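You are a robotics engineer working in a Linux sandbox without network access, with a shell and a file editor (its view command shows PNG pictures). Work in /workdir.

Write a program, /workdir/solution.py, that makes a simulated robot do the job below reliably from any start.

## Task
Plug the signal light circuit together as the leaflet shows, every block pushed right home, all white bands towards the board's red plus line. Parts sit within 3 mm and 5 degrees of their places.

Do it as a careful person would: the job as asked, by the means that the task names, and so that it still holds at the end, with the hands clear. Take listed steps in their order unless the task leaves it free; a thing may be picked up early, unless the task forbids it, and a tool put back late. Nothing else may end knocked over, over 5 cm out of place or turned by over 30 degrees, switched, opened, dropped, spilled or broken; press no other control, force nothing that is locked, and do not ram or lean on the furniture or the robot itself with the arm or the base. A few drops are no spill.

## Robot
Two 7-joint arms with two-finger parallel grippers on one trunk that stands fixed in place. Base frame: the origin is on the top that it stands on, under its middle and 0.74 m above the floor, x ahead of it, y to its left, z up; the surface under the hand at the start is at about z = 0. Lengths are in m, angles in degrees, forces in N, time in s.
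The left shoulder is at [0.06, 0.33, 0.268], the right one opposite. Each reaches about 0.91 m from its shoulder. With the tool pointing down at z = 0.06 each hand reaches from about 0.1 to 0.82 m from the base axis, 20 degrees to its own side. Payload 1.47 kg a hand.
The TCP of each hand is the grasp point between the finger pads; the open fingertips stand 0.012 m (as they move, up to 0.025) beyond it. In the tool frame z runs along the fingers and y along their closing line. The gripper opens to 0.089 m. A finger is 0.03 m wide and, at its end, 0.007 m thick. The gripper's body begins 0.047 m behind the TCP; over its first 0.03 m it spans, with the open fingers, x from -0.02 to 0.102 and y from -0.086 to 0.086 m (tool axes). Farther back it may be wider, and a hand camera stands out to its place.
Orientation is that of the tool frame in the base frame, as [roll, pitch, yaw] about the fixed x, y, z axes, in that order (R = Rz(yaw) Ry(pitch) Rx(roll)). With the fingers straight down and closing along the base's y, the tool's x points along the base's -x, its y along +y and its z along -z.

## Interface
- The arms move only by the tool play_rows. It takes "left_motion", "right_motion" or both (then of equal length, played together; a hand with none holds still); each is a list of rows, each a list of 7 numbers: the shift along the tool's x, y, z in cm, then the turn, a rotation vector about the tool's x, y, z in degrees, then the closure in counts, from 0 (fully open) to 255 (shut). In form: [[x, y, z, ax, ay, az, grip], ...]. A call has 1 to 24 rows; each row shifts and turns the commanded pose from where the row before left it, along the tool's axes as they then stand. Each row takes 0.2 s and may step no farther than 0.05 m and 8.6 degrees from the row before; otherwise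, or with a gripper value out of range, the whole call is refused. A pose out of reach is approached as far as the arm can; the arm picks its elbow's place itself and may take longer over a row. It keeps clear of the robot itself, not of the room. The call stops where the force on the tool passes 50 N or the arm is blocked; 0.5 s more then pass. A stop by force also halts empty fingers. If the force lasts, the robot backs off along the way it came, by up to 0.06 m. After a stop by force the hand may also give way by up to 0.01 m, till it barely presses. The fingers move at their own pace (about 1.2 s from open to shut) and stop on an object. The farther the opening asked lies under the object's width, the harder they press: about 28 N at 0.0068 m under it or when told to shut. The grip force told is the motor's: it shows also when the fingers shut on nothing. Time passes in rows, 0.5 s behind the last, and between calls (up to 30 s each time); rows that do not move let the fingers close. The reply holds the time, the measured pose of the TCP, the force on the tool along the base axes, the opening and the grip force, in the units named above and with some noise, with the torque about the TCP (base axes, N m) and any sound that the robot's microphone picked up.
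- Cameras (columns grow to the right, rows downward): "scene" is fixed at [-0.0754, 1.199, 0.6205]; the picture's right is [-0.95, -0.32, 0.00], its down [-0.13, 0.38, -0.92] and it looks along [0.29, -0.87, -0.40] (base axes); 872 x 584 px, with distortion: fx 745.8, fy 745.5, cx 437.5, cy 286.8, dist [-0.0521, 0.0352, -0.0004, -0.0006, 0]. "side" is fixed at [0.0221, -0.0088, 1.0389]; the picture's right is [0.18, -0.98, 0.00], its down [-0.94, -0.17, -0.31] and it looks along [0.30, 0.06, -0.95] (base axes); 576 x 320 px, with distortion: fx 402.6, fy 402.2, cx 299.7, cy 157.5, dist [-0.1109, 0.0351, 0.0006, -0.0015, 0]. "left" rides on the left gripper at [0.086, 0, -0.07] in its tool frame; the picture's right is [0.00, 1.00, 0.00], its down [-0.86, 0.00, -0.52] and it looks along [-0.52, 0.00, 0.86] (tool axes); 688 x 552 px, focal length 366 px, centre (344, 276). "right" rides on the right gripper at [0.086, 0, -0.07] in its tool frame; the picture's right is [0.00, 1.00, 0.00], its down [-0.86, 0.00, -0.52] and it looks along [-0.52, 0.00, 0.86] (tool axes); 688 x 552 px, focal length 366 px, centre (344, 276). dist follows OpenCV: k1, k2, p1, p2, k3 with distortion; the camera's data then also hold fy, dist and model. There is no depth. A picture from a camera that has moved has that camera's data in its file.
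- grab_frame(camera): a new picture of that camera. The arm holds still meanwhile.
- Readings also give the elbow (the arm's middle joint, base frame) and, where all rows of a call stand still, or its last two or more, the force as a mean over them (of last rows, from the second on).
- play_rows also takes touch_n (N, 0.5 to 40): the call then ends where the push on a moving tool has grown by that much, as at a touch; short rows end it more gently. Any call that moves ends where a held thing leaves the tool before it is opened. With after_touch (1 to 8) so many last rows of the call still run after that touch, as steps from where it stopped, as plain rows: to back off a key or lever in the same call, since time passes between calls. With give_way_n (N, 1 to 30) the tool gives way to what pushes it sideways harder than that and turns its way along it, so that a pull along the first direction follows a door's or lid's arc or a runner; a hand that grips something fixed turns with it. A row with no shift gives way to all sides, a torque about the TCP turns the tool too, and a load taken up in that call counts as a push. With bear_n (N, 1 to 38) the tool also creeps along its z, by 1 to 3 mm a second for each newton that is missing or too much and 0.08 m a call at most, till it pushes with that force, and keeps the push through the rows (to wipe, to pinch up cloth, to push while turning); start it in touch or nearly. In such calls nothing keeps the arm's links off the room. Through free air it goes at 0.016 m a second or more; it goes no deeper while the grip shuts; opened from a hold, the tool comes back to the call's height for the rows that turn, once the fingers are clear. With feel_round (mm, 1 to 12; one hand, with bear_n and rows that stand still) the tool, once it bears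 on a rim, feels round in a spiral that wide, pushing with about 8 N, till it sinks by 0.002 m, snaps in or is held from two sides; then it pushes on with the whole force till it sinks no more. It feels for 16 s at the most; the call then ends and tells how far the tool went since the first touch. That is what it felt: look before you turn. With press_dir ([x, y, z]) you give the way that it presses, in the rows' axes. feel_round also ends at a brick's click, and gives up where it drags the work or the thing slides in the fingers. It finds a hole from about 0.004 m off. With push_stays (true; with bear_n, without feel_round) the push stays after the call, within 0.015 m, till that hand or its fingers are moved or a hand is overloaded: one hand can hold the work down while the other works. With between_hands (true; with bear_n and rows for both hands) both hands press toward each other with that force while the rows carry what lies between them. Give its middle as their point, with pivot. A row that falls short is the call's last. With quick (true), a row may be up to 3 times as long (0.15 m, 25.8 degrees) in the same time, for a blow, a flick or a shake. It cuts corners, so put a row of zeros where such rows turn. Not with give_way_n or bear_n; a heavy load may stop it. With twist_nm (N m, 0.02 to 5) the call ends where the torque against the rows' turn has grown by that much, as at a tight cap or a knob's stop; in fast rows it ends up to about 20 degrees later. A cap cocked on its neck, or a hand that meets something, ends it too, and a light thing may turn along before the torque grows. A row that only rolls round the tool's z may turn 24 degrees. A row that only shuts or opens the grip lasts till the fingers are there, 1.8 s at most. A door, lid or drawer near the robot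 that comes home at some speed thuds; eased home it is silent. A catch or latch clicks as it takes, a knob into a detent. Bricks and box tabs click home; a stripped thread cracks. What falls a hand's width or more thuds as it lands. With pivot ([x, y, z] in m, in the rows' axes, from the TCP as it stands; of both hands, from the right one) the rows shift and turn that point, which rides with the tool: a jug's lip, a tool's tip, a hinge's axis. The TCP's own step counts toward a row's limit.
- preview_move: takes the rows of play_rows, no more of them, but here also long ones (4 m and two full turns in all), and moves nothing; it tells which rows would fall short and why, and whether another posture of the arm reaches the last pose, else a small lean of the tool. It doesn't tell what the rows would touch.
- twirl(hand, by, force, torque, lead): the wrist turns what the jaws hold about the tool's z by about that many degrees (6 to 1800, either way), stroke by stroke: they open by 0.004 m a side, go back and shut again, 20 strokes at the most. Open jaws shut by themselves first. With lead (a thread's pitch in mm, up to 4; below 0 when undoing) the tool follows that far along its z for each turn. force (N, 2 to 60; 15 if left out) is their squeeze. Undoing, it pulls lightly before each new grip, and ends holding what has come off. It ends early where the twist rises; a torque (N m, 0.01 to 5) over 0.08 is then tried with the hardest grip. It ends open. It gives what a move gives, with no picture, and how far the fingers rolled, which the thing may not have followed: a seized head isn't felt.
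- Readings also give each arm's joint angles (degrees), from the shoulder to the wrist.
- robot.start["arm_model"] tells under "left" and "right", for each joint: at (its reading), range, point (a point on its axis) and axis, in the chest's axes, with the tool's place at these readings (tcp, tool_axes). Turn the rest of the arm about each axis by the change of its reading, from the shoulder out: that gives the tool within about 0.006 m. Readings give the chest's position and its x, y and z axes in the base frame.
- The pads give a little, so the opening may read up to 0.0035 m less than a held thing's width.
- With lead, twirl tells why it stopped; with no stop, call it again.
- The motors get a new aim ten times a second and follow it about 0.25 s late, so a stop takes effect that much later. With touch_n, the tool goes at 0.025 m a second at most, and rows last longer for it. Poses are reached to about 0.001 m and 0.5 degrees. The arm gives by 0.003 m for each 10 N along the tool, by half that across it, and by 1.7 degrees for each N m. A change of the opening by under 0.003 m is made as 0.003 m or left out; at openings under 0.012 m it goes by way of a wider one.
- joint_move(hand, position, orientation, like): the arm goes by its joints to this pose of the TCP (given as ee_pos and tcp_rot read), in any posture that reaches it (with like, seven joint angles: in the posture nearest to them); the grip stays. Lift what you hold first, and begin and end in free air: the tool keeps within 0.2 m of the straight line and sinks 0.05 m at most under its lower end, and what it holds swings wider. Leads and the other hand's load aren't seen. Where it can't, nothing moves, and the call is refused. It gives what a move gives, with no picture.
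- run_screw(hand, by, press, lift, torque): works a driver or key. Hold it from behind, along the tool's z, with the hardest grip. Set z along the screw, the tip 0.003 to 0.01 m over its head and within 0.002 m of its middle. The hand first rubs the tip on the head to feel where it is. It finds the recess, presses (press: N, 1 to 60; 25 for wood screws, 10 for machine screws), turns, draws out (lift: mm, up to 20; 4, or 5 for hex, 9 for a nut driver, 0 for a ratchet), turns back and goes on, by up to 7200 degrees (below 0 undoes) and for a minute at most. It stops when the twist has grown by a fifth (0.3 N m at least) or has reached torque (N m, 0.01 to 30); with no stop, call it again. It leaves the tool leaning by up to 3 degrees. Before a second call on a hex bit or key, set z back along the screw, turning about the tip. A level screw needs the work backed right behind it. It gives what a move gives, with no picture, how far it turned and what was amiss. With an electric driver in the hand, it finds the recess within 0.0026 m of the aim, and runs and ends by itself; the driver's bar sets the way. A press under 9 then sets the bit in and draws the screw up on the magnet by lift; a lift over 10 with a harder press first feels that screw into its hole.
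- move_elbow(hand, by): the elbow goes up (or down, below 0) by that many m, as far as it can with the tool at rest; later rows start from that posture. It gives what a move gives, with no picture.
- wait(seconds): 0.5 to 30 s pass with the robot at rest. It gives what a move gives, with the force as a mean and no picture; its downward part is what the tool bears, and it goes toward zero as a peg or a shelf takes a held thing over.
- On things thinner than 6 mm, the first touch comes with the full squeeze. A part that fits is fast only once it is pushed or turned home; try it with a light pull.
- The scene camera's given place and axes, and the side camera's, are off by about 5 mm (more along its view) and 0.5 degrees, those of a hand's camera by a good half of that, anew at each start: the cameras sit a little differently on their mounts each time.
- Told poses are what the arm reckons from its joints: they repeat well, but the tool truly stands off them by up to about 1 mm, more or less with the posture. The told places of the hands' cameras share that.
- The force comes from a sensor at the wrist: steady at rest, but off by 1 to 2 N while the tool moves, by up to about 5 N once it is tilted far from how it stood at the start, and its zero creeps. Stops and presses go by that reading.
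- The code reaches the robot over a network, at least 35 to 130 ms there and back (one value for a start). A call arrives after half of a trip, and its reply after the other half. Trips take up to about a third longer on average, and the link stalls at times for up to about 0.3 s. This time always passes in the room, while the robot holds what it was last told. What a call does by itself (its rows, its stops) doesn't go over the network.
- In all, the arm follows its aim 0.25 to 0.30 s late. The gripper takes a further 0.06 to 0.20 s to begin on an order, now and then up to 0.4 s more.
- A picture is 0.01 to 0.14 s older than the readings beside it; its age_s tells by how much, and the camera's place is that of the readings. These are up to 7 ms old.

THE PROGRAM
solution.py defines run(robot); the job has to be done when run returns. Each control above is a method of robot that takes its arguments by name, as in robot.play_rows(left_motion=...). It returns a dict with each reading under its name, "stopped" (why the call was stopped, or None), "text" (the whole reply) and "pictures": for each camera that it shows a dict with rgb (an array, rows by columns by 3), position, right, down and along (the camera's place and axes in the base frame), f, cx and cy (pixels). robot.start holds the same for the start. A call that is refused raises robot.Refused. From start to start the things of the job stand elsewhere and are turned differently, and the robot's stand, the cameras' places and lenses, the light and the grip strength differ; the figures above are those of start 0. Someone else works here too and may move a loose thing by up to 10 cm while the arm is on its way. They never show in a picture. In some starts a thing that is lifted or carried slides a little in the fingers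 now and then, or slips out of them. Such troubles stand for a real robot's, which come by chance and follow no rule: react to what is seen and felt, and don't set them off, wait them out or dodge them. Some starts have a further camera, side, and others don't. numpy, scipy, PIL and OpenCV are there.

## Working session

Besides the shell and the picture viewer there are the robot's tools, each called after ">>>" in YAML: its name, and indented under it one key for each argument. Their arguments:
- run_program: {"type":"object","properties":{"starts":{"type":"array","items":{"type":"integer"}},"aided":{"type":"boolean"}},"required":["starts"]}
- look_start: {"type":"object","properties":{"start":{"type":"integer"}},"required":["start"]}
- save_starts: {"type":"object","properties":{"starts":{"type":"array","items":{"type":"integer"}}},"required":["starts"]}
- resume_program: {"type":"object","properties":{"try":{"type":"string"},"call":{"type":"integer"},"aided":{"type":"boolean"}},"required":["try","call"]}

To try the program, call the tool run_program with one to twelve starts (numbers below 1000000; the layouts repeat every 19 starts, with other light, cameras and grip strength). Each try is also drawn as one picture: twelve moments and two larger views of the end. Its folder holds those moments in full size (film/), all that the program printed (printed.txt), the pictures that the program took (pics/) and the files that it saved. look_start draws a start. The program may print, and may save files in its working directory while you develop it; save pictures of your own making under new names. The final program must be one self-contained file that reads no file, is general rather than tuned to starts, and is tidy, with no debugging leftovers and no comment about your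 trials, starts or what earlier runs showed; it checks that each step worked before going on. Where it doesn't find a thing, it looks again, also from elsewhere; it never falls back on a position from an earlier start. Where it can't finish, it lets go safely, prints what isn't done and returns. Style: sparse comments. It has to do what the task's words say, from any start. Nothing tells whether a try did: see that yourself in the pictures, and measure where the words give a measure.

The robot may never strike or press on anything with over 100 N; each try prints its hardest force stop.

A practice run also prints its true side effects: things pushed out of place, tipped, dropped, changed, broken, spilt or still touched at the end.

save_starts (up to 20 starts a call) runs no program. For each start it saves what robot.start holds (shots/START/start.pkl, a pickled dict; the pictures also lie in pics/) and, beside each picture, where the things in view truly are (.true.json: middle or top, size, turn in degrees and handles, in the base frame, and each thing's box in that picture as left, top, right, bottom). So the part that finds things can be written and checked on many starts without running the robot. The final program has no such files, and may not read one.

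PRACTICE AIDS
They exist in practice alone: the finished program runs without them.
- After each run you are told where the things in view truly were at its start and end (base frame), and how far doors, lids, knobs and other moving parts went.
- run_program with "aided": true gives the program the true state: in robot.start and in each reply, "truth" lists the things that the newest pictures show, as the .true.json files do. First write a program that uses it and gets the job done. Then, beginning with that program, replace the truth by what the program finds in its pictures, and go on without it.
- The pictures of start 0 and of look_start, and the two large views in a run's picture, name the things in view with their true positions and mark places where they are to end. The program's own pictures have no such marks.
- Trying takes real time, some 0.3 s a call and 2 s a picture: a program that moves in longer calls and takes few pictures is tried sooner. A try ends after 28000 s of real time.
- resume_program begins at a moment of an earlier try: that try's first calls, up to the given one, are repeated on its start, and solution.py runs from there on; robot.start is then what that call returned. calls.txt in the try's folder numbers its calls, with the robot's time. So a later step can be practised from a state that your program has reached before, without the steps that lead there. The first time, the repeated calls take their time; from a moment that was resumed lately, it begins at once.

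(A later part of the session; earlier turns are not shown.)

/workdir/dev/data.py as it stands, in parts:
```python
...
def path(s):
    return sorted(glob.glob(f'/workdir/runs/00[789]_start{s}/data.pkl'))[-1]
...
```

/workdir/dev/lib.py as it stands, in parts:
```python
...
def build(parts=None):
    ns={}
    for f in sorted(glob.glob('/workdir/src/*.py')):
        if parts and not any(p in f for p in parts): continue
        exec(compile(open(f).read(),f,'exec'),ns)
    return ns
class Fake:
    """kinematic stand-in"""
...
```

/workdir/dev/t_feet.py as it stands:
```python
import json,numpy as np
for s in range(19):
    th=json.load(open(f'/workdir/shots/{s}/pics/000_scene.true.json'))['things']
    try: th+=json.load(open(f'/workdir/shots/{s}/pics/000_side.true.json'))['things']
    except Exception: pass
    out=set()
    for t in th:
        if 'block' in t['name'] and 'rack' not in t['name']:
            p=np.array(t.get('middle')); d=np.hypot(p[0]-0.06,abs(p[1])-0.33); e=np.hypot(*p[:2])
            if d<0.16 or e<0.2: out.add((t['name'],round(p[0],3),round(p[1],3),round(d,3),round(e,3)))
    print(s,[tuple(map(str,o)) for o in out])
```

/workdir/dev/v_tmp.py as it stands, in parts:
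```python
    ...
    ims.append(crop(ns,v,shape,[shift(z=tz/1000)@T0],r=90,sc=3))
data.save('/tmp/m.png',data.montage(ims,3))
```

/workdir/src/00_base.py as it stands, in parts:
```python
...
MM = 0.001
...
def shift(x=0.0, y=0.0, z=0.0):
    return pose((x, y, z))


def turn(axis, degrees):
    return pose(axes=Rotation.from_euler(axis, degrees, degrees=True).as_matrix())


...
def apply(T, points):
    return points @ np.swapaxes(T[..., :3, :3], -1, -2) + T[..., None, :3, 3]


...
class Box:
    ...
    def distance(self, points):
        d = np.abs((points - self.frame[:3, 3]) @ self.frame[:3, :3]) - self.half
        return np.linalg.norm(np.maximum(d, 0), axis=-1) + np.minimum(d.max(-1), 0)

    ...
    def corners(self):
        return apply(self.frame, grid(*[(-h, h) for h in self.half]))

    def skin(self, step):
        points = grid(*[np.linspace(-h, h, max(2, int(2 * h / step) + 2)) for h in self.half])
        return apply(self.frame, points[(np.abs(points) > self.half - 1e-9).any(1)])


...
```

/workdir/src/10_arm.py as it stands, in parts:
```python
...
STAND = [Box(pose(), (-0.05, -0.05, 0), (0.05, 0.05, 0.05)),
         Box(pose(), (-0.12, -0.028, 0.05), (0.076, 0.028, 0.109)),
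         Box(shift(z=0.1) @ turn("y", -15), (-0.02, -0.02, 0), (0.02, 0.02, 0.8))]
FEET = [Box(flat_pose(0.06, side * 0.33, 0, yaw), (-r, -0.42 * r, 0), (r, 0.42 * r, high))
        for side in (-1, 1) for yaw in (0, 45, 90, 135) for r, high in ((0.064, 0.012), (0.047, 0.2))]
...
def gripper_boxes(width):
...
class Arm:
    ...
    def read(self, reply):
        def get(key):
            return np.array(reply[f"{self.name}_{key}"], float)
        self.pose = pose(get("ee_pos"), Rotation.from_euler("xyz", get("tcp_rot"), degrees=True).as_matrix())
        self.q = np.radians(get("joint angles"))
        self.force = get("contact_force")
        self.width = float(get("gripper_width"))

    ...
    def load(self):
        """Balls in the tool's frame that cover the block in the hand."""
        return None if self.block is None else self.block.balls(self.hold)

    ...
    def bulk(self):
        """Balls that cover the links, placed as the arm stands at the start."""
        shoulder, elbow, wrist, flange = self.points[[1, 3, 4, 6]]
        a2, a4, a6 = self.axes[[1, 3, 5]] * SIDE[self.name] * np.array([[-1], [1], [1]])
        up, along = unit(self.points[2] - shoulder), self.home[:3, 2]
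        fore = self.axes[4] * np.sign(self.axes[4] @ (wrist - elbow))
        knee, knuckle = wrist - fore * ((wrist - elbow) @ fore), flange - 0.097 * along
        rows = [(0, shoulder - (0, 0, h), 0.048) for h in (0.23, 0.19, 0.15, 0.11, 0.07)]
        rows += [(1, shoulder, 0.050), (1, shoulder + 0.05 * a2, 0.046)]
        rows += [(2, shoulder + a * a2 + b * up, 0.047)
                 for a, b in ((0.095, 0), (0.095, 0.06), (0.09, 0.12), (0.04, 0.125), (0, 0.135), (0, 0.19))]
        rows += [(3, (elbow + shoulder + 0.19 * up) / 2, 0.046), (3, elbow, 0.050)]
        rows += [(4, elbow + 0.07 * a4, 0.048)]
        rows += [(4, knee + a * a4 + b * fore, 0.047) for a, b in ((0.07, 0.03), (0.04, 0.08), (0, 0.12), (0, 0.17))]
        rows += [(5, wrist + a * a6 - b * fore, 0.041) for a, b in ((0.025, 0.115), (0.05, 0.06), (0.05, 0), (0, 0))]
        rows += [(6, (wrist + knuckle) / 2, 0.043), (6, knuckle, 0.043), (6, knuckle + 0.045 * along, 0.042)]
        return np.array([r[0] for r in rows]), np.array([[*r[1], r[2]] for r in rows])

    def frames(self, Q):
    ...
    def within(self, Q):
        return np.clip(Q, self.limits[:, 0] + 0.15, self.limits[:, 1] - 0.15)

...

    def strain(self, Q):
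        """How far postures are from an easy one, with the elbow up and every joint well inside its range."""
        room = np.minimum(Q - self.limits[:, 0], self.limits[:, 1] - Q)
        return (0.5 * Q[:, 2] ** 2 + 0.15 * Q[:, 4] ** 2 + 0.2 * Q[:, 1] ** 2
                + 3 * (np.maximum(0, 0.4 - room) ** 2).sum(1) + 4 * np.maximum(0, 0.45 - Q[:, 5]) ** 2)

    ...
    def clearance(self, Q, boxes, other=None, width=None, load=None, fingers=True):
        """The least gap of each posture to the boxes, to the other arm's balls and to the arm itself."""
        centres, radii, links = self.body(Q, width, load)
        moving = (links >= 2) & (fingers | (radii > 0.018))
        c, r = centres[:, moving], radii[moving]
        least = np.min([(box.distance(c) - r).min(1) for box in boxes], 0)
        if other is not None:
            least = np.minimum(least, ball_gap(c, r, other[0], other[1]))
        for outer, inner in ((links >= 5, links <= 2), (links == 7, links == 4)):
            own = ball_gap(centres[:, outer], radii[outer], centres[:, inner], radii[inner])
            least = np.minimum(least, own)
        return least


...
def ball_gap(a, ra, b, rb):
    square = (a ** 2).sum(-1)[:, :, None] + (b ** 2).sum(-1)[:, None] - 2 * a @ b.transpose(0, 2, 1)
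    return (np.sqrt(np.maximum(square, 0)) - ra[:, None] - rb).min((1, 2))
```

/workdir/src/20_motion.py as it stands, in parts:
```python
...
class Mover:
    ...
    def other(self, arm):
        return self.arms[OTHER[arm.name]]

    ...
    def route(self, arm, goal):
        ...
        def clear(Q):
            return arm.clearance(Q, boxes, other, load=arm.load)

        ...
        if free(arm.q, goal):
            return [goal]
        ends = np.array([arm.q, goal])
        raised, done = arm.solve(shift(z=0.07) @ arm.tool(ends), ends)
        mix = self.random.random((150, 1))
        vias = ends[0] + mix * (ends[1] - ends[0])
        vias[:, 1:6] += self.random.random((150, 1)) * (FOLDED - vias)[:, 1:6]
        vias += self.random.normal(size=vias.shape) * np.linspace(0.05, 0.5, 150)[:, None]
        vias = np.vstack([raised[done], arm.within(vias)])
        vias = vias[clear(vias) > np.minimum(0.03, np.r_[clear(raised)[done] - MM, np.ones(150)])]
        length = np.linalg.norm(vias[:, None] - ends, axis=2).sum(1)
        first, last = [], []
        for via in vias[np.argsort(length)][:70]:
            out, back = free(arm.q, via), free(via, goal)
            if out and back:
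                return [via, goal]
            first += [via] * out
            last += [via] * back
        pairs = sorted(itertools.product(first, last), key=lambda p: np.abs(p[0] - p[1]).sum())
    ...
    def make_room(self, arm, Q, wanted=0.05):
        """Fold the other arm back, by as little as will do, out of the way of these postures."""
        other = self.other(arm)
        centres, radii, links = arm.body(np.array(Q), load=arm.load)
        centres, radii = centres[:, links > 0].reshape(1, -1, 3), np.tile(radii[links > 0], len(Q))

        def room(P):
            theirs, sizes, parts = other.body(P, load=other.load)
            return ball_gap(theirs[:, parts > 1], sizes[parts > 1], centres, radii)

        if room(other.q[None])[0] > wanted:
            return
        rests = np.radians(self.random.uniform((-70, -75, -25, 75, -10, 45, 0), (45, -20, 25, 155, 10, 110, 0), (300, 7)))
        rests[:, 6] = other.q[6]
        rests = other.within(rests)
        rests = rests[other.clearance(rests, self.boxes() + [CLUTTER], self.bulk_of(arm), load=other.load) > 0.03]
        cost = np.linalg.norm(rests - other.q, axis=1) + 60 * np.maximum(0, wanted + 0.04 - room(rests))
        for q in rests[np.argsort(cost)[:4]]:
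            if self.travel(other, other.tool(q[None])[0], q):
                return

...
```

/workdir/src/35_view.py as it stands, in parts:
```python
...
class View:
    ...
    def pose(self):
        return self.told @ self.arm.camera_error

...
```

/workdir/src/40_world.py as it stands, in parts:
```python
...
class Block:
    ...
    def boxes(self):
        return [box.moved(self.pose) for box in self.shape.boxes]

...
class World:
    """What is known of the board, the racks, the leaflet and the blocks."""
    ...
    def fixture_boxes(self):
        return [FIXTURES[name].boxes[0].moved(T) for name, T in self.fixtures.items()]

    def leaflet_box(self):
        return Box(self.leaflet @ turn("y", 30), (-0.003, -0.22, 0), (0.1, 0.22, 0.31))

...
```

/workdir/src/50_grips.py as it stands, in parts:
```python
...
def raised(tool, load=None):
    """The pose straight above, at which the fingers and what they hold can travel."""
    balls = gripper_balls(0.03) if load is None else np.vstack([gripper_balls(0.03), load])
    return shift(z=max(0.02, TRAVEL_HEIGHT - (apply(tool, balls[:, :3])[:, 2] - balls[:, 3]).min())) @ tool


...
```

>>> run_program:
  starts: [0]
  aided: true

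```text
start 0: the program ran to its end; ended at 156 s after 221 calls; force stops 0; side effects: none; picture: runs/016_start0/film.png
truly, at the start (base frame, m): plug-in board middle [0.365, 0.12, 0.014], turned -94.0 degrees; battery block middle [0.261, -0.17, 0.047], turned -89.0 degrees; fuse block middle [0.335, 0.397, 0.029], turned -90.0 degrees; link block middle [0.358, -0.22, 0.011], turned 110.0 degrees; green button block middle [0.277, 0.397, 0.029], turned -90.0 degrees; resistor block middle [0.393, 0.333, 0.029], turned -90.0 degrees; green light block middle [0.376, -0.104, 0.033], turned -89.0 degrees; red button block middle [0.45, -0.186, 0.011], turned -55.0 degrees; resistor block middle [0.23, -0.041, 0.011], turned -129.0 degrees; red light block middle [0.212, 0.338, 0.011], turned -117.0 degrees; yellow button block middle [0.318, -0.105, 0.029], turned -89.0 degrees; resistor block middle [0.335, 0.333, 0.029], turned -90.0 degrees; yellow light block middle [0.483, 0.402, 0.011], turned -27.0 degrees; black block rack middle [0.335, 0.365, 0.011], turned -90.0 degrees; signal circuit leaflet middle [0.598, 0.066, 0.133], turned -92.0 degrees; blue block rack middle [0.318, -0.137, 0.011], turned -89.0 degrees
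truly, at the end (base frame, m): plug-in board middle [0.365, 0.12, 0.014], turned -94.0 degrees; battery block middle [0.261, -0.17, 0.047], turned -89.0 degrees; fuse block middle [0.335, 0.397, 0.029], turned -90.0 degrees; link block middle [0.358, -0.22, 0.011], turned 110.0 degrees; green button block middle [0.277, 0.397, 0.029], turned -90.0 degrees; resistor block middle [0.393, 0.333, 0.029], turned -90.0 degrees; green light block middle [0.376, -0.104, 0.033], turned -89.0 degrees; red button block middle [0.45, -0.186, 0.011], turned -55.0 degrees; resistor block middle [0.23, -0.041, 0.011], turned -129.0 degrees; red light block middle [0.212, 0.338, 0.011], turned -117.0 degrees; yellow button block middle [0.318, -0.105, 0.029], turned -89.0 degrees; resistor block middle [0.335, 0.333, 0.029], turned -90.0 degrees; yellow light block middle [0.483, 0.402, 0.011], turned -27.0 degrees; blue block rack middle [0.318, -0.137, 0.011], turned -89.0 degrees
True [-144.2  -10.1   -5.2  110.1   -1.    79.9    0.8]
dict_keys(['stopped', 'text', 'right hand would fall short', 'truth', 'pictures']) right hand would fall short: row 7, 8, 9, 10, 11, 12, 13, 14, 15, 16, 17, 18, 19, 20, 21, 22 (row 7: the arm would meet the robot's body; short by 0.006 m and 0.0 degrees; no clear posture reaches the last pose from here)
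```

```bash
cd /workdir && python3 -c "
import json;d=json.load(open('shots/0/pics/000_scene.true.json'));print(d['things'][1])"; cat > dev/t_probe.py <<'EOF'
import sys,re; sys.path.insert(0,'/workdir/dev')
from lib import *
ns=build(); globals().update(ns)
P=pickle.load(open(glob.glob(f'/workdir/runs/{sys.argv[1]}*/probe.pkl')[0],'rb'))
np.set_printoptions(precision=3,suppress=True,linewidth=200)
for p in P:
    m=re.search(r'\(row (\d+): (.*?); short by ([\d.]+)',p['text'])
    c=(0.06,0.33) if p['name']=='foot' else (0,0)
    if not m: print(p['name'],p['yaw'],'%.3f'%p['width'],p['z'],p['lean'],'free'); continue
    k=int(m[1])-1; T=p['Ts'][k]
    pts=np.vstack([b.skin(0.004) for b in gripper_boxes(p['width'])]); idx=np.concatenate([[i]*len(b.skin(0.004)) for i,b in enumerate(gripper_boxes(p['width']))])
    w=apply(T,pts); rad=np.hypot(*(w[:,:2]-c).T); i=rad.argmin()
    print(p['name'],p['yaw'],'%.3f'%p['width'],p['z'],p['lean'],'row',k+1,m[2][-14:],m[3],'r=%.3f'%np.hypot(*(T[:2,3]-c)),'nearest part',idx[i],'rad %.3f z %.3f'%(rad[i],w[i,2]), 'stand gap %.3f'%min(b.distance(w).min() for b in STAND) if c[0]==0 else '')
EOF
python3 dev/t_probe.py 016
```

```text
{'name': 'battery block', 'centre': [0.261, -0.17, 0.047], 'size': [0.021, 0.036, 0.079], 'yaw': -89.0, 'tilt': 0, 'foot_top_z': [0.007, 0.086]}
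foot 0 0.000 0.03 0 row 7 e robot's body 0.006 r=0.171 nearest part 14 rad 0.058 z 0.128 
foot 0 0.000 0.03 25 row 14 e robot's body 0.005 r=0.126 nearest part 14 rad 0.051 z 0.136 
foot 0 0.000 0.06 0 row 7 e robot's body 0.006 r=0.171 nearest part 14 rad 0.058 z 0.158 
foot 0 0.048 0.03 0 row 7 e robot's body 0.006 r=0.171 nearest part 14 rad 0.058 z 0.128 
foot 0 0.048 0.03 25 row 14 e robot's body 0.005 r=0.126 nearest part 14 rad 0.051 z 0.136 
foot 0 0.048 0.06 0 row 7 e robot's body 0.006 r=0.171 nearest part 14 rad 0.058 z 0.158 
foot 45 0.000 0.03 0 row 14 e robot's body 0.005 r=0.126 nearest part 11 rad 0.064 z 0.190 
foot 45 0.000 0.03 25 row 19 e robot's body 0.006 r=0.094 nearest part 10 rad 0.062 z 0.096 
foot 45 0.000 0.06 0 row 16 e robot's body 0.006 r=0.114 nearest part 11 rad 0.052 z 0.220 
foot 45 0.048 0.03 0 row 14 e robot's body 0.005 r=0.126 nearest part 11 rad 0.064 z 0.190 
foot 45 0.048 0.03 25 row 17 e robot's body 0.009 r=0.107 nearest part 0 rad 0.069 z 0.023 
foot 45 0.048 0.06 0 row 16 e robot's body 0.006 r=0.114 nearest part 11 rad 0.052 z 0.220 
foot 90 0.000 0.03 0 row 14 e robot's body 0.007 r=0.126 nearest part 4 rad 0.069 z 0.106 
foot 90 0.000 0.03 25 row 17 e robot's body 0.005 r=0.107 nearest part 4 rad 0.071 z 0.086 
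foot 90 0.000 0.06 0 row 16 e robot's body 0.008 r=0.114 nearest part 4 rad 0.057 z 0.136 
foot 90 0.048 0.03 0 row 11 e robot's body 0.009 r=0.146 nearest part 4 rad 0.072 z 0.107 
foot 90 0.048 0.03 25 row 16 e robot's body 0.008 r=0.114 nearest part 4 rad 0.062 z 0.095 
foot 90 0.048 0.06 0 row 12 e robot's body 0.003 r=0.139 nearest part 4 rad 0.065 z 0.137 
foot 135 0.000 0.03 0 row 16 e robot's body 0.007 r=0.114 nearest part 11 rad 0.052 z 0.190 
foot 135 0.000 0.03 25 row 20 e robot's body 0.008 r=0.088 nearest part 10 rad 0.056 z 0.096 
foot 135 0.000 0.06 0 row 16 e robot's body 0.003 r=0.114 nearest part 11 rad 0.052 z 0.220 
foot 135 0.048 0.03 0 row 16 e robot's body 0.007 r=0.114 nearest part 11 rad 0.052 z 0.190 
foot 135 0.048 0.03 25 row 17 e robot's body 0.006 r=0.107 nearest part 0 rad 0.068 z 0.023 
foot 135 0.048 0.06 0 row 16 e robot's body 0.003 r=0.114 nearest part 11 rad 0.052 z 0.220 
foot 180 0.000 0.03 0 row 15 e robot's body 0.005 r=0.120 nearest part 12 rad 0.061 z 0.150 
foot 180 0.000 0.03 25 row 20 e robot's body 0.008 r=0.088 nearest part 0 rad 0.064 z 0.015 
foot 180 0.000 0.06 0 row 15 e robot's body 0.005 r=0.120 nearest part 12 rad 0.061 z 0.180 
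foot 180 0.048 0.03 0 row 15 e robot's body 0.005 r=0.120 nearest part 12 rad 0.061 z 0.150 
foot 180 0.048 0.03 25 row 20 e robot's body 0.007 r=0.088 nearest part 12 rad 0.068 z 0.127 
foot 180 0.048 0.06 0 row 15 e robot's body 0.005 r=0.120 nearest part 12 rad 0.061 z 0.180 
foot -135 0.000 0.03 0 row 15 e robot's body 0.006 r=0.120 nearest part 11 rad 0.058 z 0.190 
foot -135 0.000 0.03 25 row 19 e robot's body 0.004 r=0.094 nearest part 10 rad 0.062 z 0.096 
foot -135 0.000 0.06 0 row 17 e robot's body 0.006 r=0.107 nearest part 11 rad 0.045 z 0.220 
foot -135 0.048 0.03 0 row 15 e robot's body 0.006 r=0.120 nearest part 11 rad 0.058 z 0.190 
foot -135 0.048 0.03 25 row 17 e robot's body 0.009 r=0.107 nearest part 5 rad 0.068 z 0.023 
foot -135 0.048 0.06 0 row 16 e robot's body 0.006 r=0.114 nearest part 11 rad 0.052 z 0.220 
foot -90 0.000 0.03 0 row 14 e robot's body 0.007 r=0.126 nearest part 9 rad 0.069 z 0.106 
foot -90 0.000 0.03 25 row 17 e robot's body 0.005 r=0.107 nearest part 9 rad 0.071 z 0.086 
foot -90 0.000 0.06 0 row 16 e robot's body 0.007 r=0.114 nearest part 9 rad 0.057 z 0.136 
foot -90 0.048 0.03 0 row 11 e robot's body 0.009 r=0.146 nearest part 9 rad 0.072 z 0.107 
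foot -90 0.048 0.03 25 row 16 e robot's body 0.008 r=0.114 nearest part 9 rad 0.062 z 0.095 
foot -90 0.048 0.06 0 row 12 e robot's body 0.003 r=0.139 nearest part 9 rad 0.065 z 0.137 
foot -45 0.000 0.03 0 row 15 e robot's body 0.008 r=0.120 nearest part 11 rad 0.058 z 0.190 
foot -45 0.000 0.03 25 row 19 e robot's body 0.005 r=0.094 nearest part 10 rad 0.062 z 0.096 
foot -45 0.000 0.06 0 row 16 e robot's body 0.007 r=0.114 nearest part 11 rad 0.052 z 0.220 
foot -45 0.048 0.03 0 row 15 e robot's body 0.008 r=0.120 nearest part 11 rad 0.058 z 0.190 
foot -45 0.048 0.03 25 row 17 e robot's body 0.006 r=0.107 nearest part 5 rad 0.068 z 0.023 
foot -45 0.048 0.06 0 row 16 e robot's body 0.007 r=0.114 nearest part 11 rad 0.052 z 0.220 
stand 0 0.000 0.03 0 row 19 e robot's body 0.01 r=0.113 nearest part 14 rad 0.002 z 0.128 stand gap -0.016
stand 0 0.000 0.03 25 free
stand 0 0.000 0.06 0 row 20 e robot's body 0.01 r=0.105 nearest part 14 rad 0.002 z 0.158 stand gap -0.018
stand 0 0.048 0.03 0 row 19 e robot's body 0.01 r=0.113 nearest part 14 rad 0.002 z 0.128 stand gap -0.016
stand 0 0.048 0.03 25 free
stand 0 0.048 0.06 0 row 20 e robot's body 0.01 r=0.105 nearest part 14 rad 0.002 z 0.158 stand gap -0.018
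stand 45 0.000 0.03 0 free
stand 45 0.000 0.03 25 free
stand 45 0.000 0.06 0 free
stand 45 0.048 0.03 0 free
stand 45 0.048 0.03 25 free
stand 45 0.048 0.06 0 free
stand 90 0.000 0.03 0 free
stand 90 0.000 0.03 25 free
stand 90 0.000 0.06 0 free
stand 90 0.048 0.03 0 row 21 e robot's body 0.009 r=0.098 nearest part 4 rad 0.024 z 0.107 stand gap -0.026
stand 90 0.048 0.03 25 row 22 e robot's body 0.005 r=0.090 nearest part 4 rad 0.039 z 0.095 stand gap -0.026
stand 90 0.048 0.06 0 free
stand 135 0.000 0.03 0 free
stand 135 0.000 0.03 25 free
stand 135 0.000 0.06 0 free
stand 135 0.048 0.03 0 free
stand 135 0.048 0.03 25 free
stand 135 0.048 0.06 0 free
stand 180 0.000 0.03 0 free
stand 180 0.000 0.03 25 free
stand 180 0.000 0.06 0 free
stand 180 0.048 0.03 0 free
stand 180 0.048 0.03 25 free
stand 180 0.048 0.06 0 free
stand -135 0.000 0.03 0 free
stand -135 0.000 0.03 25 free
stand -135 0.000 0.06 0 free
stand -135 0.048 0.03 0 free
stand -135 0.048 0.03 25 free
stand -135 0.048 0.06 0 free
stand -90 0.000 0.03 0 free
stand -90 0.000 0.03 25 free
stand -90 0.000 0.06 0 free
stand -90 0.048 0.03 0 row 21 e robot's body 0.009 r=0.098 nearest part 9 rad 0.024 z 0.107 stand gap -0.026
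stand -90 0.048 0.03 25 row 22 e robot's body 0.005 r=0.090 nearest part 9 rad 0.039 z 0.095 stand gap -0.026
stand -90 0.048 0.06 0 free
stand -45 0.000 0.03 0 free
stand -45 0.000 0.03 25 free
stand -45 0.000 0.06 0 free
stand -45 0.048 0.03 0 free
stand -45 0.048 0.03 25 free
stand -45 0.048 0.06 0 free
stand 0 0.000 0.03 0 row 15 e robot's body 0.007 r=0.123 nearest part 14 rad 0.010 z 0.128 stand gap -0.015
stand 0 0.000 0.03 25 free
stand 0 0.000 0.06 0 row 16 e robot's body 0.004 r=0.116 nearest part 14 rad 0.003 z 0.158 stand gap -0.014
stand 0 0.048 0.03 0 row 15 e robot's body 0.007 r=0.123 nearest part 14 rad 0.010 z 0.128 stand gap -0.015
stand 0 0.048 0.03 25 free
stand 0 0.048 0.06 0 row 16 e robot's body 0.004 r=0.116 nearest part 14 rad 0.003 z 0.158 stand gap -0.014
stand 45 0.000 0.03 0 row 21 e robot's body 0.004 r=0.078 nearest part 11 rad 0.018 z 0.190 stand gap -0.028
stand 45 0.000 0.03 25 free
stand 45 0.000 0.06 0 free
stand 45 0.048 0.03 0 row 21 e robot's body 0.009 r=0.078 nearest part 11 rad 0.018 z 0.190 stand gap -0.028
stand 45 0.048 0.03 25 row 20 e robot's body 0.005 r=0.085 nearest part 0 rad 0.047 z 0.023 stand gap -0.014
stand 45 0.048 0.06 0 row 21 e robot's body 0.009 r=0.078 nearest part 11 rad 0.018 z 0.220 stand gap -0.026
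stand 90 0.000 0.03 0 row 1 e robot's body 0.06 r=0.230 nearest part 4 rad 0.173 z 0.106 stand gap 0.102
stand 90 0.000 0.03 25 row 1 e robot's body 0.06 r=0.230 nearest part 4 rad 0.193 z 0.086 stand gap 0.123
stand 90 0.000 0.06 0 row 1 e robot's body 0.034 r=0.230 nearest part 4 rad 0.173 z 0.136 stand gap 0.102
stand 90 0.048 0.03 0 row 1 e robot's body 0.06 r=0.230 nearest part 4 rad 0.156 z 0.107 stand gap 0.087
stand 90 0.048 0.03 25 row 1 e robot's body 0.06 r=0.230 nearest part 4 rad 0.179 z 0.095 stand gap 0.108
stand 90 0.048 0.06 0 row 1 e robot's body 0.034 r=0.230 nearest part 4 rad 0.156 z 0.137 stand gap 0.087
stand 135 0.000 0.03 0 row 22 e robot's body 0.005 r=0.070 nearest part 11 rad 0.013 z 0.190 stand gap -0.010
stand 135 0.000 0.03 25 row 4 e robot's body 0.007 r=0.207 nearest part 10 rad 0.173 z 0.096 stand gap 0.112
stand 135 0.000 0.06 0 free
stand 135 0.048 0.03 0 row 21 e robot's body 0.01 r=0.078 nearest part 11 rad 0.018 z 0.190 stand gap -0.011
stand 135 0.048 0.03 25 row 4 e robot's body 0.007 r=0.207 nearest part 0 rad 0.168 z 0.023 stand gap 0.098
stand 135 0.048 0.06 0 row 21 e robot's body 0.008 r=0.078 nearest part 11 rad 0.018 z 0.220 stand gap -0.011
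stand 180 0.000 0.03 0 free
stand 180 0.000 0.03 25 free
stand 180 0.000 0.06 0 free
stand 180 0.048 0.03 0 free
stand 180 0.048 0.03 25 free
stand 180 0.048 0.06 0 free
stand -135 0.000 0.03 0 row 22 e robot's body 0.005 r=0.070 nearest part 11 rad 0.013 z 0.190 stand gap -0.028
stand -135 0.000 0.03 25 free
stand -135 0.000 0.06 0 free
stand -135 0.048 0.03 0 row 21 e robot's body 0.01 r=0.078 nearest part 11 rad 0.018 z 0.190 stand gap -0.028
stand -135 0.048 0.03 25 row 20 e robot's body 0.005 r=0.085 nearest part 5 rad 0.047 z 0.023 stand gap -0.014
stand -135 0.048 0.06 0 row 21 e robot's body 0.009 r=0.078 nearest part 11 rad 0.018 z 0.220 stand gap -0.027
stand -90 0.000 0.03 0 row 21 e robot's body 0.008 r=0.078 nearest part 9 rad 0.021 z 0.106 stand gap -0.027
stand -90 0.000 0.03 25 free
stand -90 0.000 0.06 0 row 21 e robot's body 0.005 r=0.078 nearest part 9 rad 0.021 z 0.136 stand gap -0.013
stand -90 0.048 0.03 0 row 18 e robot's body 0.006 r=0.100 nearest part 9 rad 0.027 z 0.107 stand gap -0.016
stand -90 0.048 0.03 25 row 20 e robot's body 0.009 r=0.085 nearest part 9 rad 0.034 z 0.095 stand gap -0.016
stand -90 0.048 0.06 0 row 20 e robot's body 0.01 r=0.085 nearest part 9 rad 0.012 z 0.137 stand gap -0.014
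stand -45 0.000 0.03 0 row 21 e robot's body 0.005 r=0.078 nearest part 11 rad 0.018 z 0.190 stand gap -0.009
stand -45 0.000 0.03 25 free
stand -45 0.000 0.06 0 free
stand -45 0.048 0.03 0 row 21 e robot's body 0.009 r=0.078 nearest part 11 rad 0.018 z 0.190 stand gap -0.011
stand -45 0.048 0.03 25 row 20 e robot's body 0.005 r=0.085 nearest part 5 rad 0.047 z 0.023 stand gap -0.010
stand -45 0.048 0.06 0 row 21 e robot's body 0.009 r=0.078 nearest part 11 rad 0.018 z 0.220 stand gap -0.011
```

```bash
cd /workdir && sed -i "s/t.get('middle')/t.get('centre')/" dev/t_feet.py && python3 dev/t_feet.py | tr -d "'"; cat dev/t_job.py
```

```text
0 [(red light block, 0.212, 0.338, 0.152, 0.399)]
1 [(battery block, 0.162, -0.252, 0.128, 0.3), (green button block, 0.172, 0.252, 0.136, 0.305)]
2 []
3 [(resistor block, 0.147, -0.221, 0.139, 0.265), (green button block, 0.165, 0.267, 0.122, 0.314)]
4 [(battery block, 0.187, -0.28, 0.136, 0.337), (green button block, 0.158, 0.317, 0.099, 0.354)]
5 [(red light block, 0.196, 0.289, 0.142, 0.349)]
6 [(battery block, 0.19, -0.323, 0.13, 0.375)]
7 [(resistor block, 0.17, -0.323, 0.11, 0.365)]
8 [(resistor block, 0.163, -0.237, 0.139, 0.288), (battery block, 0.185, -0.348, 0.126, 0.394)]
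9 []
10 [(resistor block, 0.158, -0.103, 0.247, 0.189)]
11 [(battery block, 0.184, -0.246, 0.15, 0.307)]
12 []
13 [(battery block, 0.214, -0.333, 0.154, 0.396)]
14 [(red light block, 0.184, 0.277, 0.135, 0.333)]
15 [(red light block, 0.191, 0.284, 0.139, 0.342)]
16 [(battery block, 0.183, -0.265, 0.139, 0.322)]
17 [(red light block, 0.2, 0.294, 0.145, 0.356)]
18 [(green button block, 0.176, 0.344, 0.117, 0.386), (red light block, 0.173, 0.28, 0.124, 0.329), (resistor block, 0.113, -0.203, 0.138, 0.232)]
import sys,time; sys.path.insert(0,'/workdir/dev')
from lib import *
np.set_printoptions(linewidth=200,precision=3,suppress=True)
ns=build(); globals().update(ns)
class F(Fake):
    want=0.0
    def wait(s,seconds): s.t+=seconds; return s.reply()
    def play_rows(s,**k):
        h='left' if 'left_motion' in k else 'right'; rows=k[h+'_motion']; a=s.arms[h]; w0=a.width; c0=getattr(a,'c',0)
        r=Fake.play_rows(s,**k); a.c=rows[-1][6]
        a.width=(w0 if c0==255 else s.want) if a.c==255 else min(0.0887,0.0893-0.000352*a.c)
        r=s.reply(r['text']+(' snap' if k.get('touch_n')==22 else ''))
        if r['text'].startswith('short'): print('   SHORT',h,a.pose[:3,3],np.degrees(a.q).round())
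        if k.get('touch_n')==3: r['stopped']="touch row's line"
        return r
    def grab_frame(s,camera): return dict(pictures={camera:dict(rgb=np.zeros((40,40,3),np.uint8),f=366,cx=344,cy=276)})
for s in map(int,sys.argv[1:]):
    r=F(s,ns); J=Job(r); w=J.world; t0=time.time()
    _,fx,lf=pickle.load(open(f'/tmp/calib{s}.pkl','rb')); first=[1]
    def find_board(v): w.fixtures.setdefault('board',fx['board']); return True
    def find_leaflet(v): w.leaflet=lf
    def find_racks(v): w.fixtures.update(fx)
    def find_blocks(v):
        w.blocks=[Block(k,T) for k,T,r in pickle.load(open(f'/workdir/dev/blocks{s}.pkl','rb'))] if first else keep[0]
        first.clear()
    keep=[None]; sv=J.survey
    def survey(kind): keep[0]=list(w.blocks); sv(kind)
    J.survey=survey
    w.find_board,w.find_leaflet,w.find_racks,w.find_blocks=find_board,find_leaflet,find_racks,find_blocks
    w.calibrate=w.track_board=w.find_again=lambda *a:True; w.seat_height=lambda *a:0.0
    J.check_hold=lambda *a:None
    co=J.close_on
    def close_on(arm,block,grip): r.want=grip.width; co(arm,block,grip); r.want=0
    J.close_on=close_on
    J.run()
    print(s,'sim %.0f real %.0f calls %d joint %d'%(r.t,time.time()-t0,len(r.log),sum(l[1]=='joint' for l in r.log)),flush=True)
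```

View /workdir/runs/016_start0/film.png

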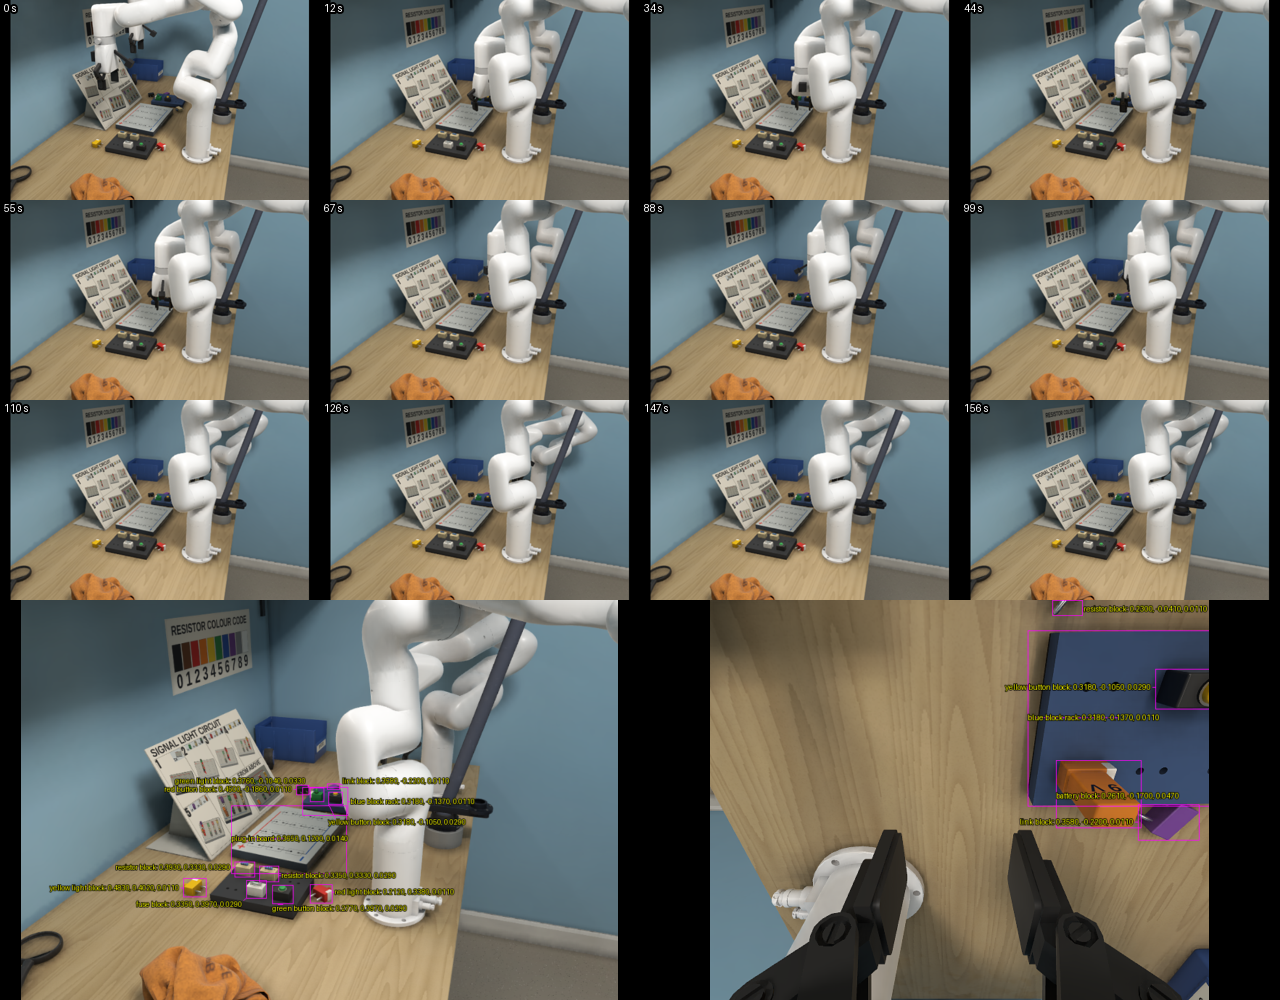

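```bash
cd /workdir && python3 - <<'EOF'
import re
p='src/10_arm.py'; s=open(p).read()
s=s.replace('''        rows = [(0, shoulder - (0, 0, h), 0.048) for h in (0.23, 0.19, 0.15, 0.11, 0.07)]
''','''        rows = [(0, shoulder - (0, 0, h), r) for h, r in ((0.245, 0.073), (0.205, 0.073), (0.17, 0.072), (0.135, 0.065),
                                                          (0.10, 0.058), (0.065, 0.060), (0.03, 0.066), (0, 0.068))]
''')
s=s.replace('''        moving = (links >= 2) & (fingers | (radii > 0.018))
        c, r = centres[:, moving], radii[moving]
        least = np.min([(box.distance(c) - r).min(1) for box in boxes], 0)
        if other is not None:
            least = np.minimum(least, ball_gap(c, r, other[0], other[1]))
''','''        bulky = (links >= 2) & (fingers | (radii > 0.018))
        least = np.min([(box.distance(centres[:, bulky]) - radii[bulky]).min(1) for box in boxes], 0)
        if other is not None:
            least = np.minimum(least, ball_gap(centres[:, links >= 2], radii[links >= 2], other[0], other[1]))
''')
s=s.replace('''         Box(shift(z=0.1) @ turn("y", -15), (-0.02, -0.02, 0), (0.02, 0.02, 0.8))]''','''         Box(shift(z=0.1) @ turn("y", -15), (-0.02, -0.02, 0), (0.02, 0.02, 0.8)),
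         Box(pose(), (-0.3, -0.06, 0.8), (0.09, 0.06, 1.2))]''')
s=s.replace('''    def strain(self, Q):''','''    def steady(self, Q):
        """Postures whose wrist is well off the shoulder's axis; only these are taken up as asked."""
        wrist = apply(self.frames(Q)[:, 5], self.points[None, 4])[:, 0] - self.points[0]
        return np.hypot(wrist[:, 0], wrist[:, 1]) > 0.18

    def strain(self, Q):''')
open(p,'w').write(s)
EOF
cat dev/t_plan.py; python3 - <<'EOF'
import sys; sys.path.insert(0,'/workdir/dev')
from lib import *
ns=build(); globals().update(ns)
f=Fake(3,ns); L=f.arms['left']
np.set_printoptions(precision=3,suppress=True,linewidth=200)
print(L.points, L.axes)
for n,q in (('109 off111',[44,-67,9,92,5,73,51]),('152 off174',[43,-72,-12,116,4,83,-154]),('161 off111',[43,-72,-1,103,-9,54,3]),('163 off26',[44,-67,-7,90,8,57,-44]),('218 off63',[38,-71,-16,112,-2,76,-154]),('off29',[45,-57,25,99,9,66,-154]),('ok111',[43,-54,13,113,-7,79,17]),('ok165',[42,-64,-15,86,6,63,-59]),('ok155',[43,-53,10,106,-1,47,3]),('ok',[45,-47,11,96,-4,109,-154])):
    Q=np.radians([q]); w=apply(L.frames(Q)[:,5],L.points[None,4])[0,0]-L.points[0]; print(n,np.hypot(*w[:2]).round(3),w[2].round(2))
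EOF
```

```text
import sys,time; sys.path.insert(0,'/workdir/dev')
from lib import *
np.set_printoptions(linewidth=200,precision=3,suppress=True)
ns=build(); globals().update(ns)
for s in map(int,sys.argv[1:]):
    w=World(); _,w.fixtures,w.leaflet=pickle.load(open(f'/tmp/calib{s}.pkl','rb'))
    w.blocks=[Block(k,T) for k,T,r in pickle.load(open(f'/workdir/dev/blocks{s}.pkl','rb'))]
    m=Mover(Fake(s),w.obstacles); P=Planner(m,w); out=[]; t0=time.time()
    for kind,*slot in CIRCUIT:
      for k in range(3):
        bs=[b for b in w.blocks if b.kind==kind and b.slot is None]
        r=P.pick(bs,slot)
        if r is None or r.cost>AWKWARD:
            d=cheapest(P.drag(b) for b in bs)
            if d:
                M=d.way.poses[-1]@inverse(d.way.poses[-2]); T=M@d.block.pose; g=gap(T,d.block.pose); d.block.pose=T
                out.append(f'[drag{d.arm.name[0].upper()} {g[0]*1000:.0f}mm {g[1]:.0f}° lean{np.degrees(np.arccos(-d.way.poses[1][2,2])):.0f} c{d.cost:.1f} vs {r and round(r.cost,1)}]'); continue
        if r is None: out.append(f'!!NONE {kind} {bs[0].middle}'); b=bs[0]
        else:
            c,arm,b,g,way=r; lean=np.degrees(np.arccos(np.clip(-way.poses[-1][2,2],-1,1)))
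            txt=f"{g.use[:2]}{'xyz'[np.abs(g.tool[:3,1]).argmax()] if g.use!='pass' else ''}{arm.name[0].upper()}{c-USE_COST[g.use]:.1f}"+(f'/{lean:.0f}°' if lean>5 else '')
            txt=txt.replace('plx','')
            if g.use=='pass':
                w.blocks.remove(b); arm.block,arm.hold=b,inverse(g.tool); mt=P.passing(arm,slot); arm.block=None; w.blocks.append(b)
                txt+=' NOMEET' if mt is None else f'+{mt[0]:.1f}'
            out.append(txt)
            if g.use=='shift': b.pose=P.free_spot(arm,b,g.tool,g.width,b.pose)[2]; continue
        b.slot=slot; b.pose=w.board@shift(*slot); break
    print(s,'%.0fs'%(time.time()-t0),' '.join(out),flush=True)
[[0.06  0.33  0.268]
 [0.06  0.33  0.268]
 [0.004 0.431 0.538]
 [0.043 0.401 0.557]
 [0.313 0.18  0.597]
 [0.313 0.18  0.597]
 [0.37  0.129 0.5  ]] [[ 0.     0.    -1.   ]
 [ 0.875  0.484  0.   ]
 [ 0.19  -0.344 -0.92 ]
 [ 0.641  0.753 -0.149]
 [-0.747  0.657  0.106]
 [ 0.66   0.751 -0.001]
 [-0.     0.001  1.   ]]
109 off111 0.187 0.5
152 off174 0.117 0.43
161 off111 0.153 0.47
163 off26 0.194 0.51
218 off63 0.148 0.44
off29 0.183 0.48
ok111 0.099 0.45
ok165 0.215 0.51
ok155 0.073 0.48
ok 0.08 0.52
```

```bash
cd /workdir && python3 - <<'EOF'
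p='src/10_arm.py'; s=open(p).read()
old=s[s.index('    def steady(self, Q):'):s.index('    def strain(self, Q):')]
s=s.replace(old,'''    def steady(self, Q):
        """Which postures have the wrist ahead of the shoulder; others may not be taken up as asked."""
        F = self.frames(Q)
        wrist = apply(F[:, 5], self.points[None, 4])[:, 0] - self.points[0]
        ahead = F[:, 1, :3, :3] @ np.cross(self.axes[1], (0, 0, 1))
        return (wrist * ahead).sum(1) > 0.06

''')
open(p,'w').write(s)
p='src/20_motion.py'; s=open(p).read()
s=s.replace('''        vias = np.vstack([raised[done], arm.within(vias)])
        vias = vias[clear(vias) > np.minimum(0.03, np.r_[clear(raised)[done] - MM, np.ones(150)])]
''','''        vias = arm.within(vias)
        vias = np.vstack([raised[done & (clear(raised) > 0.003)], vias[arm.steady(vias) & (clear(vias) > 0.03)]])
''')
s=s.replace('''        rests = np.radians(self.random.uniform((-70, -75, -25, 75, -10, 45, 0), (45, -20, 25, 155, 10, 110, 0), (300, 7)))
        rests[:, 6] = other.q[6]
        rests = other.within(rests)
''','''        rests = np.radians(self.random.uniform((-90, -50, -10, 35, -5, 40, 0), (50, -5, 10, 150, 5, 115, 0), (900, 7)))
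        rests[:, 6] = other.q[6]
        rests = other.within(rests[other.steady(rests)])
''')
open(p,'w').write(s)
EOF
python3 - <<'EOF'
import sys; sys.path.insert(0,'/workdir/dev')
from lib import *
ns=build(); globals().update(ns)
f=Fake(3,ns)
for h,L in f.arms.items():
  for q in ([44,-67,9,92,5,73,51],[20,0,0,120,0,80,0]):
    Q=np.radians([q]); F=L.frames(Q); w=apply(F[:,5],L.points[None,4])[0,0]-L.points[0]; print(h,w,F[:,1,:3,:3]@np.cross(L.axes[1],(0,0,1)),L.steady(Q))
EOF
(OMP_NUM_THREADS=1 python3 dev/t_plan.py 0 1 2 3 4 5 6 7 8 > /tmp/a.txt & OMP_NUM_THREADS=1 python3 dev/t_plan.py 9 10 11 12 13 14 15 16 17 18 > /tmp/b.txt; wait; cat /tmp/a.txt /tmp/b.txt)
```

```text
left [-0.17019635  0.07781195  0.50151323] [[ 0.71941361 -0.69458193  0.        ]] [False]
left [ 0.36450915 -0.13266985  0.18880473] [[ 0.93972896 -0.34192029  0.        ]] [ True]
right [-0.1702364  -0.07793846  0.50146708] [[0.71931856 0.69468036 0.        ]] [False]
right [0.36447854 0.13268887 0.18889681] [[0.93968216 0.34204887 0.        ]] [ True]
0 5s R0.5 L0.6 L0.9/15° paR1.7+0.8 L0.7 paR0.2+0.8 paL0.6+0.7 paL0.3+0.7 R0.5 [dragL 32mm 20° lean0 c0.3 vs None] paR0.4+0.8 L0.7 L1.3
1 7s R0.6 L0.6 [dragR 59mm 0° lean0 c0.9 vs None] paR0.8/15°+1.0 paR0.4+0.9 R0.6 R0.6 paL0.6+0.9 paL0.7+0.8 L0.6 R1.5/30° paL0.9/30°+1.2 paL1.0/15°+1.2
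2 8s R0.6 R0.5 R0.7 R0.6 L0.6 R0.6 paL0.8+0.9 paL0.3+0.8 L0.5 L0.8 [dragL 28mm 0° lean0 c1.0 vs None] paL1.1+0.8 L1.3
3 10s R0.6 L0.5 [dragR 28mm 0° lean15 c0.8 vs 6.0] paR0.7+0.8 paR0.9+0.9 L0.5 R0.5 L0.6 paL1.2/15°+0.7 L0.6 R0.6 L0.5 [dragL 31mm 20° lean0 c0.3 vs 4.9] paL0.7/15°+0.7
4 13s paL0.5+0.9 L0.5 [dragR 59mm 0° lean52 c1.2 vs None] paR1.1+0.8 [dragR 28mm 0° lean0 c0.1 vs None] paR0.6+0.9 L0.6 [dragR 28mm 0° lean0 c0.3 vs None] paR0.4+0.8 L0.6 paL0.4+0.8 R0.5 L0.6 paL1.0+0.8 [dragL 20mm 0° lean0 c1.1 vs 5.2] paL1.1+0.8
5 12s [dragR 60mm 20° lean0 c0.2 vs None] paR0.3+1.0 L0.6 R0.9 [dragR 14mm 20° lean0 c0.7 vs 7.4] paR0.7/15°+0.8 L0.6 R0.6 L0.6 [dragL 14mm 0° lean0 c0.1 vs 4.1] paR0.6/15°+1.0 R0.5 [dragR 28mm 0° lean0 c0.2 vs 4.2] paL0.6+0.9 L0.8 paL0.7+1.0
6 8s R0.6 L0.5 R0.5 paR0.5+0.9 L0.5 [dragR 28mm 0° lean0 c0.2 vs None] paR0.4+0.8 L0.6 L0.7 L0.8 R0.7 L0.5 paL0.9/15°+1.0
7 9s R0.6 L0.5 R0.7 paR0.3+0.9 R0.5 R0.6 L0.6 !!NONE resistor [ 0.171 -0.318  0.011] L0.6 L0.8 R0.7 L1.5
8 24s [dragL 31mm 0° lean0 c0.3 vs 4.3] paR0.4+1.1 L0.5 R0.7 paR0.6/15°+1.1 R0.5 R0.6 L0.7 [dragL 28mm 20° lean0 c0.5 vs 4.7] paL1.0+0.8 paL0.4+0.8 R1.5/30° R0.7 shzL1.7/15° paL0.3+1.0
9 8s paR0.4+0.9 L0.5 R0.9 [dragR 24mm 20° lean0 c0.4 vs 5.4] paR0.8/15°+1.0 L0.6 paR0.3+0.8 paL0.5+0.8 L0.8 [dragL 98mm 0° lean0 c0.1 vs None] paR0.3+0.8 paR0.3+0.8 L0.7 L1.3
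10 7s R0.5 L0.5 R0.8 R0.7 L0.6 R0.5 paL1.5/15°+0.7 paL0.5+0.8 R0.5 R0.6 L0.7 [dragL 14mm 0° lean0 c0.1 vs 4.1] paL0.4+0.8
11 6s R0.5 L0.6 R0.9 R0.7 paL0.4+0.8 R0.5 paL0.3+0.8 [dragL 35mm 20° lean0 c0.3 vs None] paL0.4+0.8 R0.5 L0.6 L0.7 paL0.8/15°+0.7
12 6s paR0.4+0.9 L0.6 R0.8 paR0.7+0.8 L0.7 R0.5 L0.7 paL0.3+0.7 R0.5 R0.6 L0.7 paL0.5+0.8
13 5s R0.5 L0.5 R0.7 paR0.9+0.9 L0.6 R0.5 L0.6 paL0.4+0.8 R0.5 L0.6 L0.7 paL0.8+0.8
14 8s L0.6 L0.5 R0.9 paR0.7/15°+1.1 L0.5 paR0.3+0.8 paL0.4+1.4 L0.6 R0.5 R0.6 L0.8 [dragL 28mm 0° lean0 c0.2 vs 4.4] paL0.6+0.8
15 7s paR1.2+1.0 L0.6 R0.9 paR0.7/15°+1.1 L0.7 R0.5 L0.6 L0.8 R0.5 R0.7 L0.8 L1.2
16 6s R0.6 L0.6 R0.7 paR0.6+0.8 L0.6 R0.6 L0.7 paL0.4+0.8 R0.5 R0.6 L0.7 paL0.7/15°+1.0
17 8s R0.5 L0.5 R0.8 [dragR 18mm 20° lean0 c0.6 vs 5.0] paR0.8+0.9 L0.6 R0.5 paL0.8+0.8 paL0.4+0.8 R0.5 paL0.5+0.9 paL0.6/15°+1.0 paL1.3/15°+0.7
18 9s R0.5 R0.6 R1.6/15° R1.3/15° R0.7 paR0.3+0.9 R0.9 [dragL 42mm 20° lean0 c0.9 vs None] paL0.8/15°+0.9 [dragL 85mm 20° lean0 c0.1 vs None] paL0.4+0.7 L0.8 paL1.0/15°+0.6 L1.9/15°
```

```bash
cd /workdir && cat dev/t_dbg.py; python3 - <<'EOF'
import sys; sys.path.insert(0,'/workdir/dev')
from lib import *
ns=build(); globals().update(ns)
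import cv2
ims=[]
for s in (7,4,18,8):
    w=World(); _,w.fixtures,w.leaflet=pickle.load(open(f'/tmp/calib{s}.pkl','rb'))
    w.blocks=[Block(k,T) for k,T,r in pickle.load(open(f'/workdir/dev/blocks{s}.pkl','rb'))]
    im=np.full((420,760,3),255,np.uint8); P=lambda p:np.c_[380-p[:,1]*720,410-p[:,0]*720].astype(np.int32)
    for b in [*w.fixture_boxes(),*STAND[:2],*FEET,w.leaflet_box()]: cv2.polylines(im,[cv2.convexHull(P(b.corners()))],True,(90,90,90))
    for bl in w.blocks:
        for b in bl.boxes(): cv2.polylines(im,[cv2.convexHull(P(b.corners()))],True,(0,0,255) if abs(bl.pose[2,2])<.5 else (0,150,0))
    cv2.putText(im,str(s),(5,20),0,0.7,(0,0,0)); ims.append(im)
cv2.imwrite('/tmp/m.png',np.vstack([np.hstack(ims[:2]),np.hstack(ims[2:])]))
EOF
```

```text
import sys,time; sys.path.insert(0,'/workdir/dev')
from lib import *
np.set_printoptions(linewidth=200,precision=3,suppress=True)
ns=build(); globals().update(ns)
s=int(sys.argv[1]); want=sys.argv[2]
w=World(); _,w.fixtures,w.leaflet=pickle.load(open(f'/tmp/calib{s}.pkl','rb'))
w.blocks=[Block(k,T) for k,T,r in pickle.load(open(f'/workdir/dev/blocks{s}.pkl','rb'))]
m=Mover(Fake(s),w.obstacles); P=Planner(m,w)
for kind,*slot in CIRCUIT:
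    bs=[b for b in w.blocks if b.kind==kind and b.slot is None]; b=bs[0]
    if kind==want:
        print('slot',(w.board@shift(*slot))[:3,3],'block',b.middle, w.board[:3,:3].round(2))
        for g in grips(b,w.surroundings(b.middle))[:8]:
            for arm in m.arms.values():
                wi=P.way_in(arm,b,g); wd=P.way_down(arm,b,g.tool,g.width,P.seats(b,slot)) if g.use=='plug' else None
                print(g.use,round(g.cost,2),g.tool[:3,2],g.tool[:3,3],arm.name,wi and round(wi.cost,2),wd and round(wd[0],2))
        break
    b.slot=slot; b.pose=w.board@shift(*slot)
```

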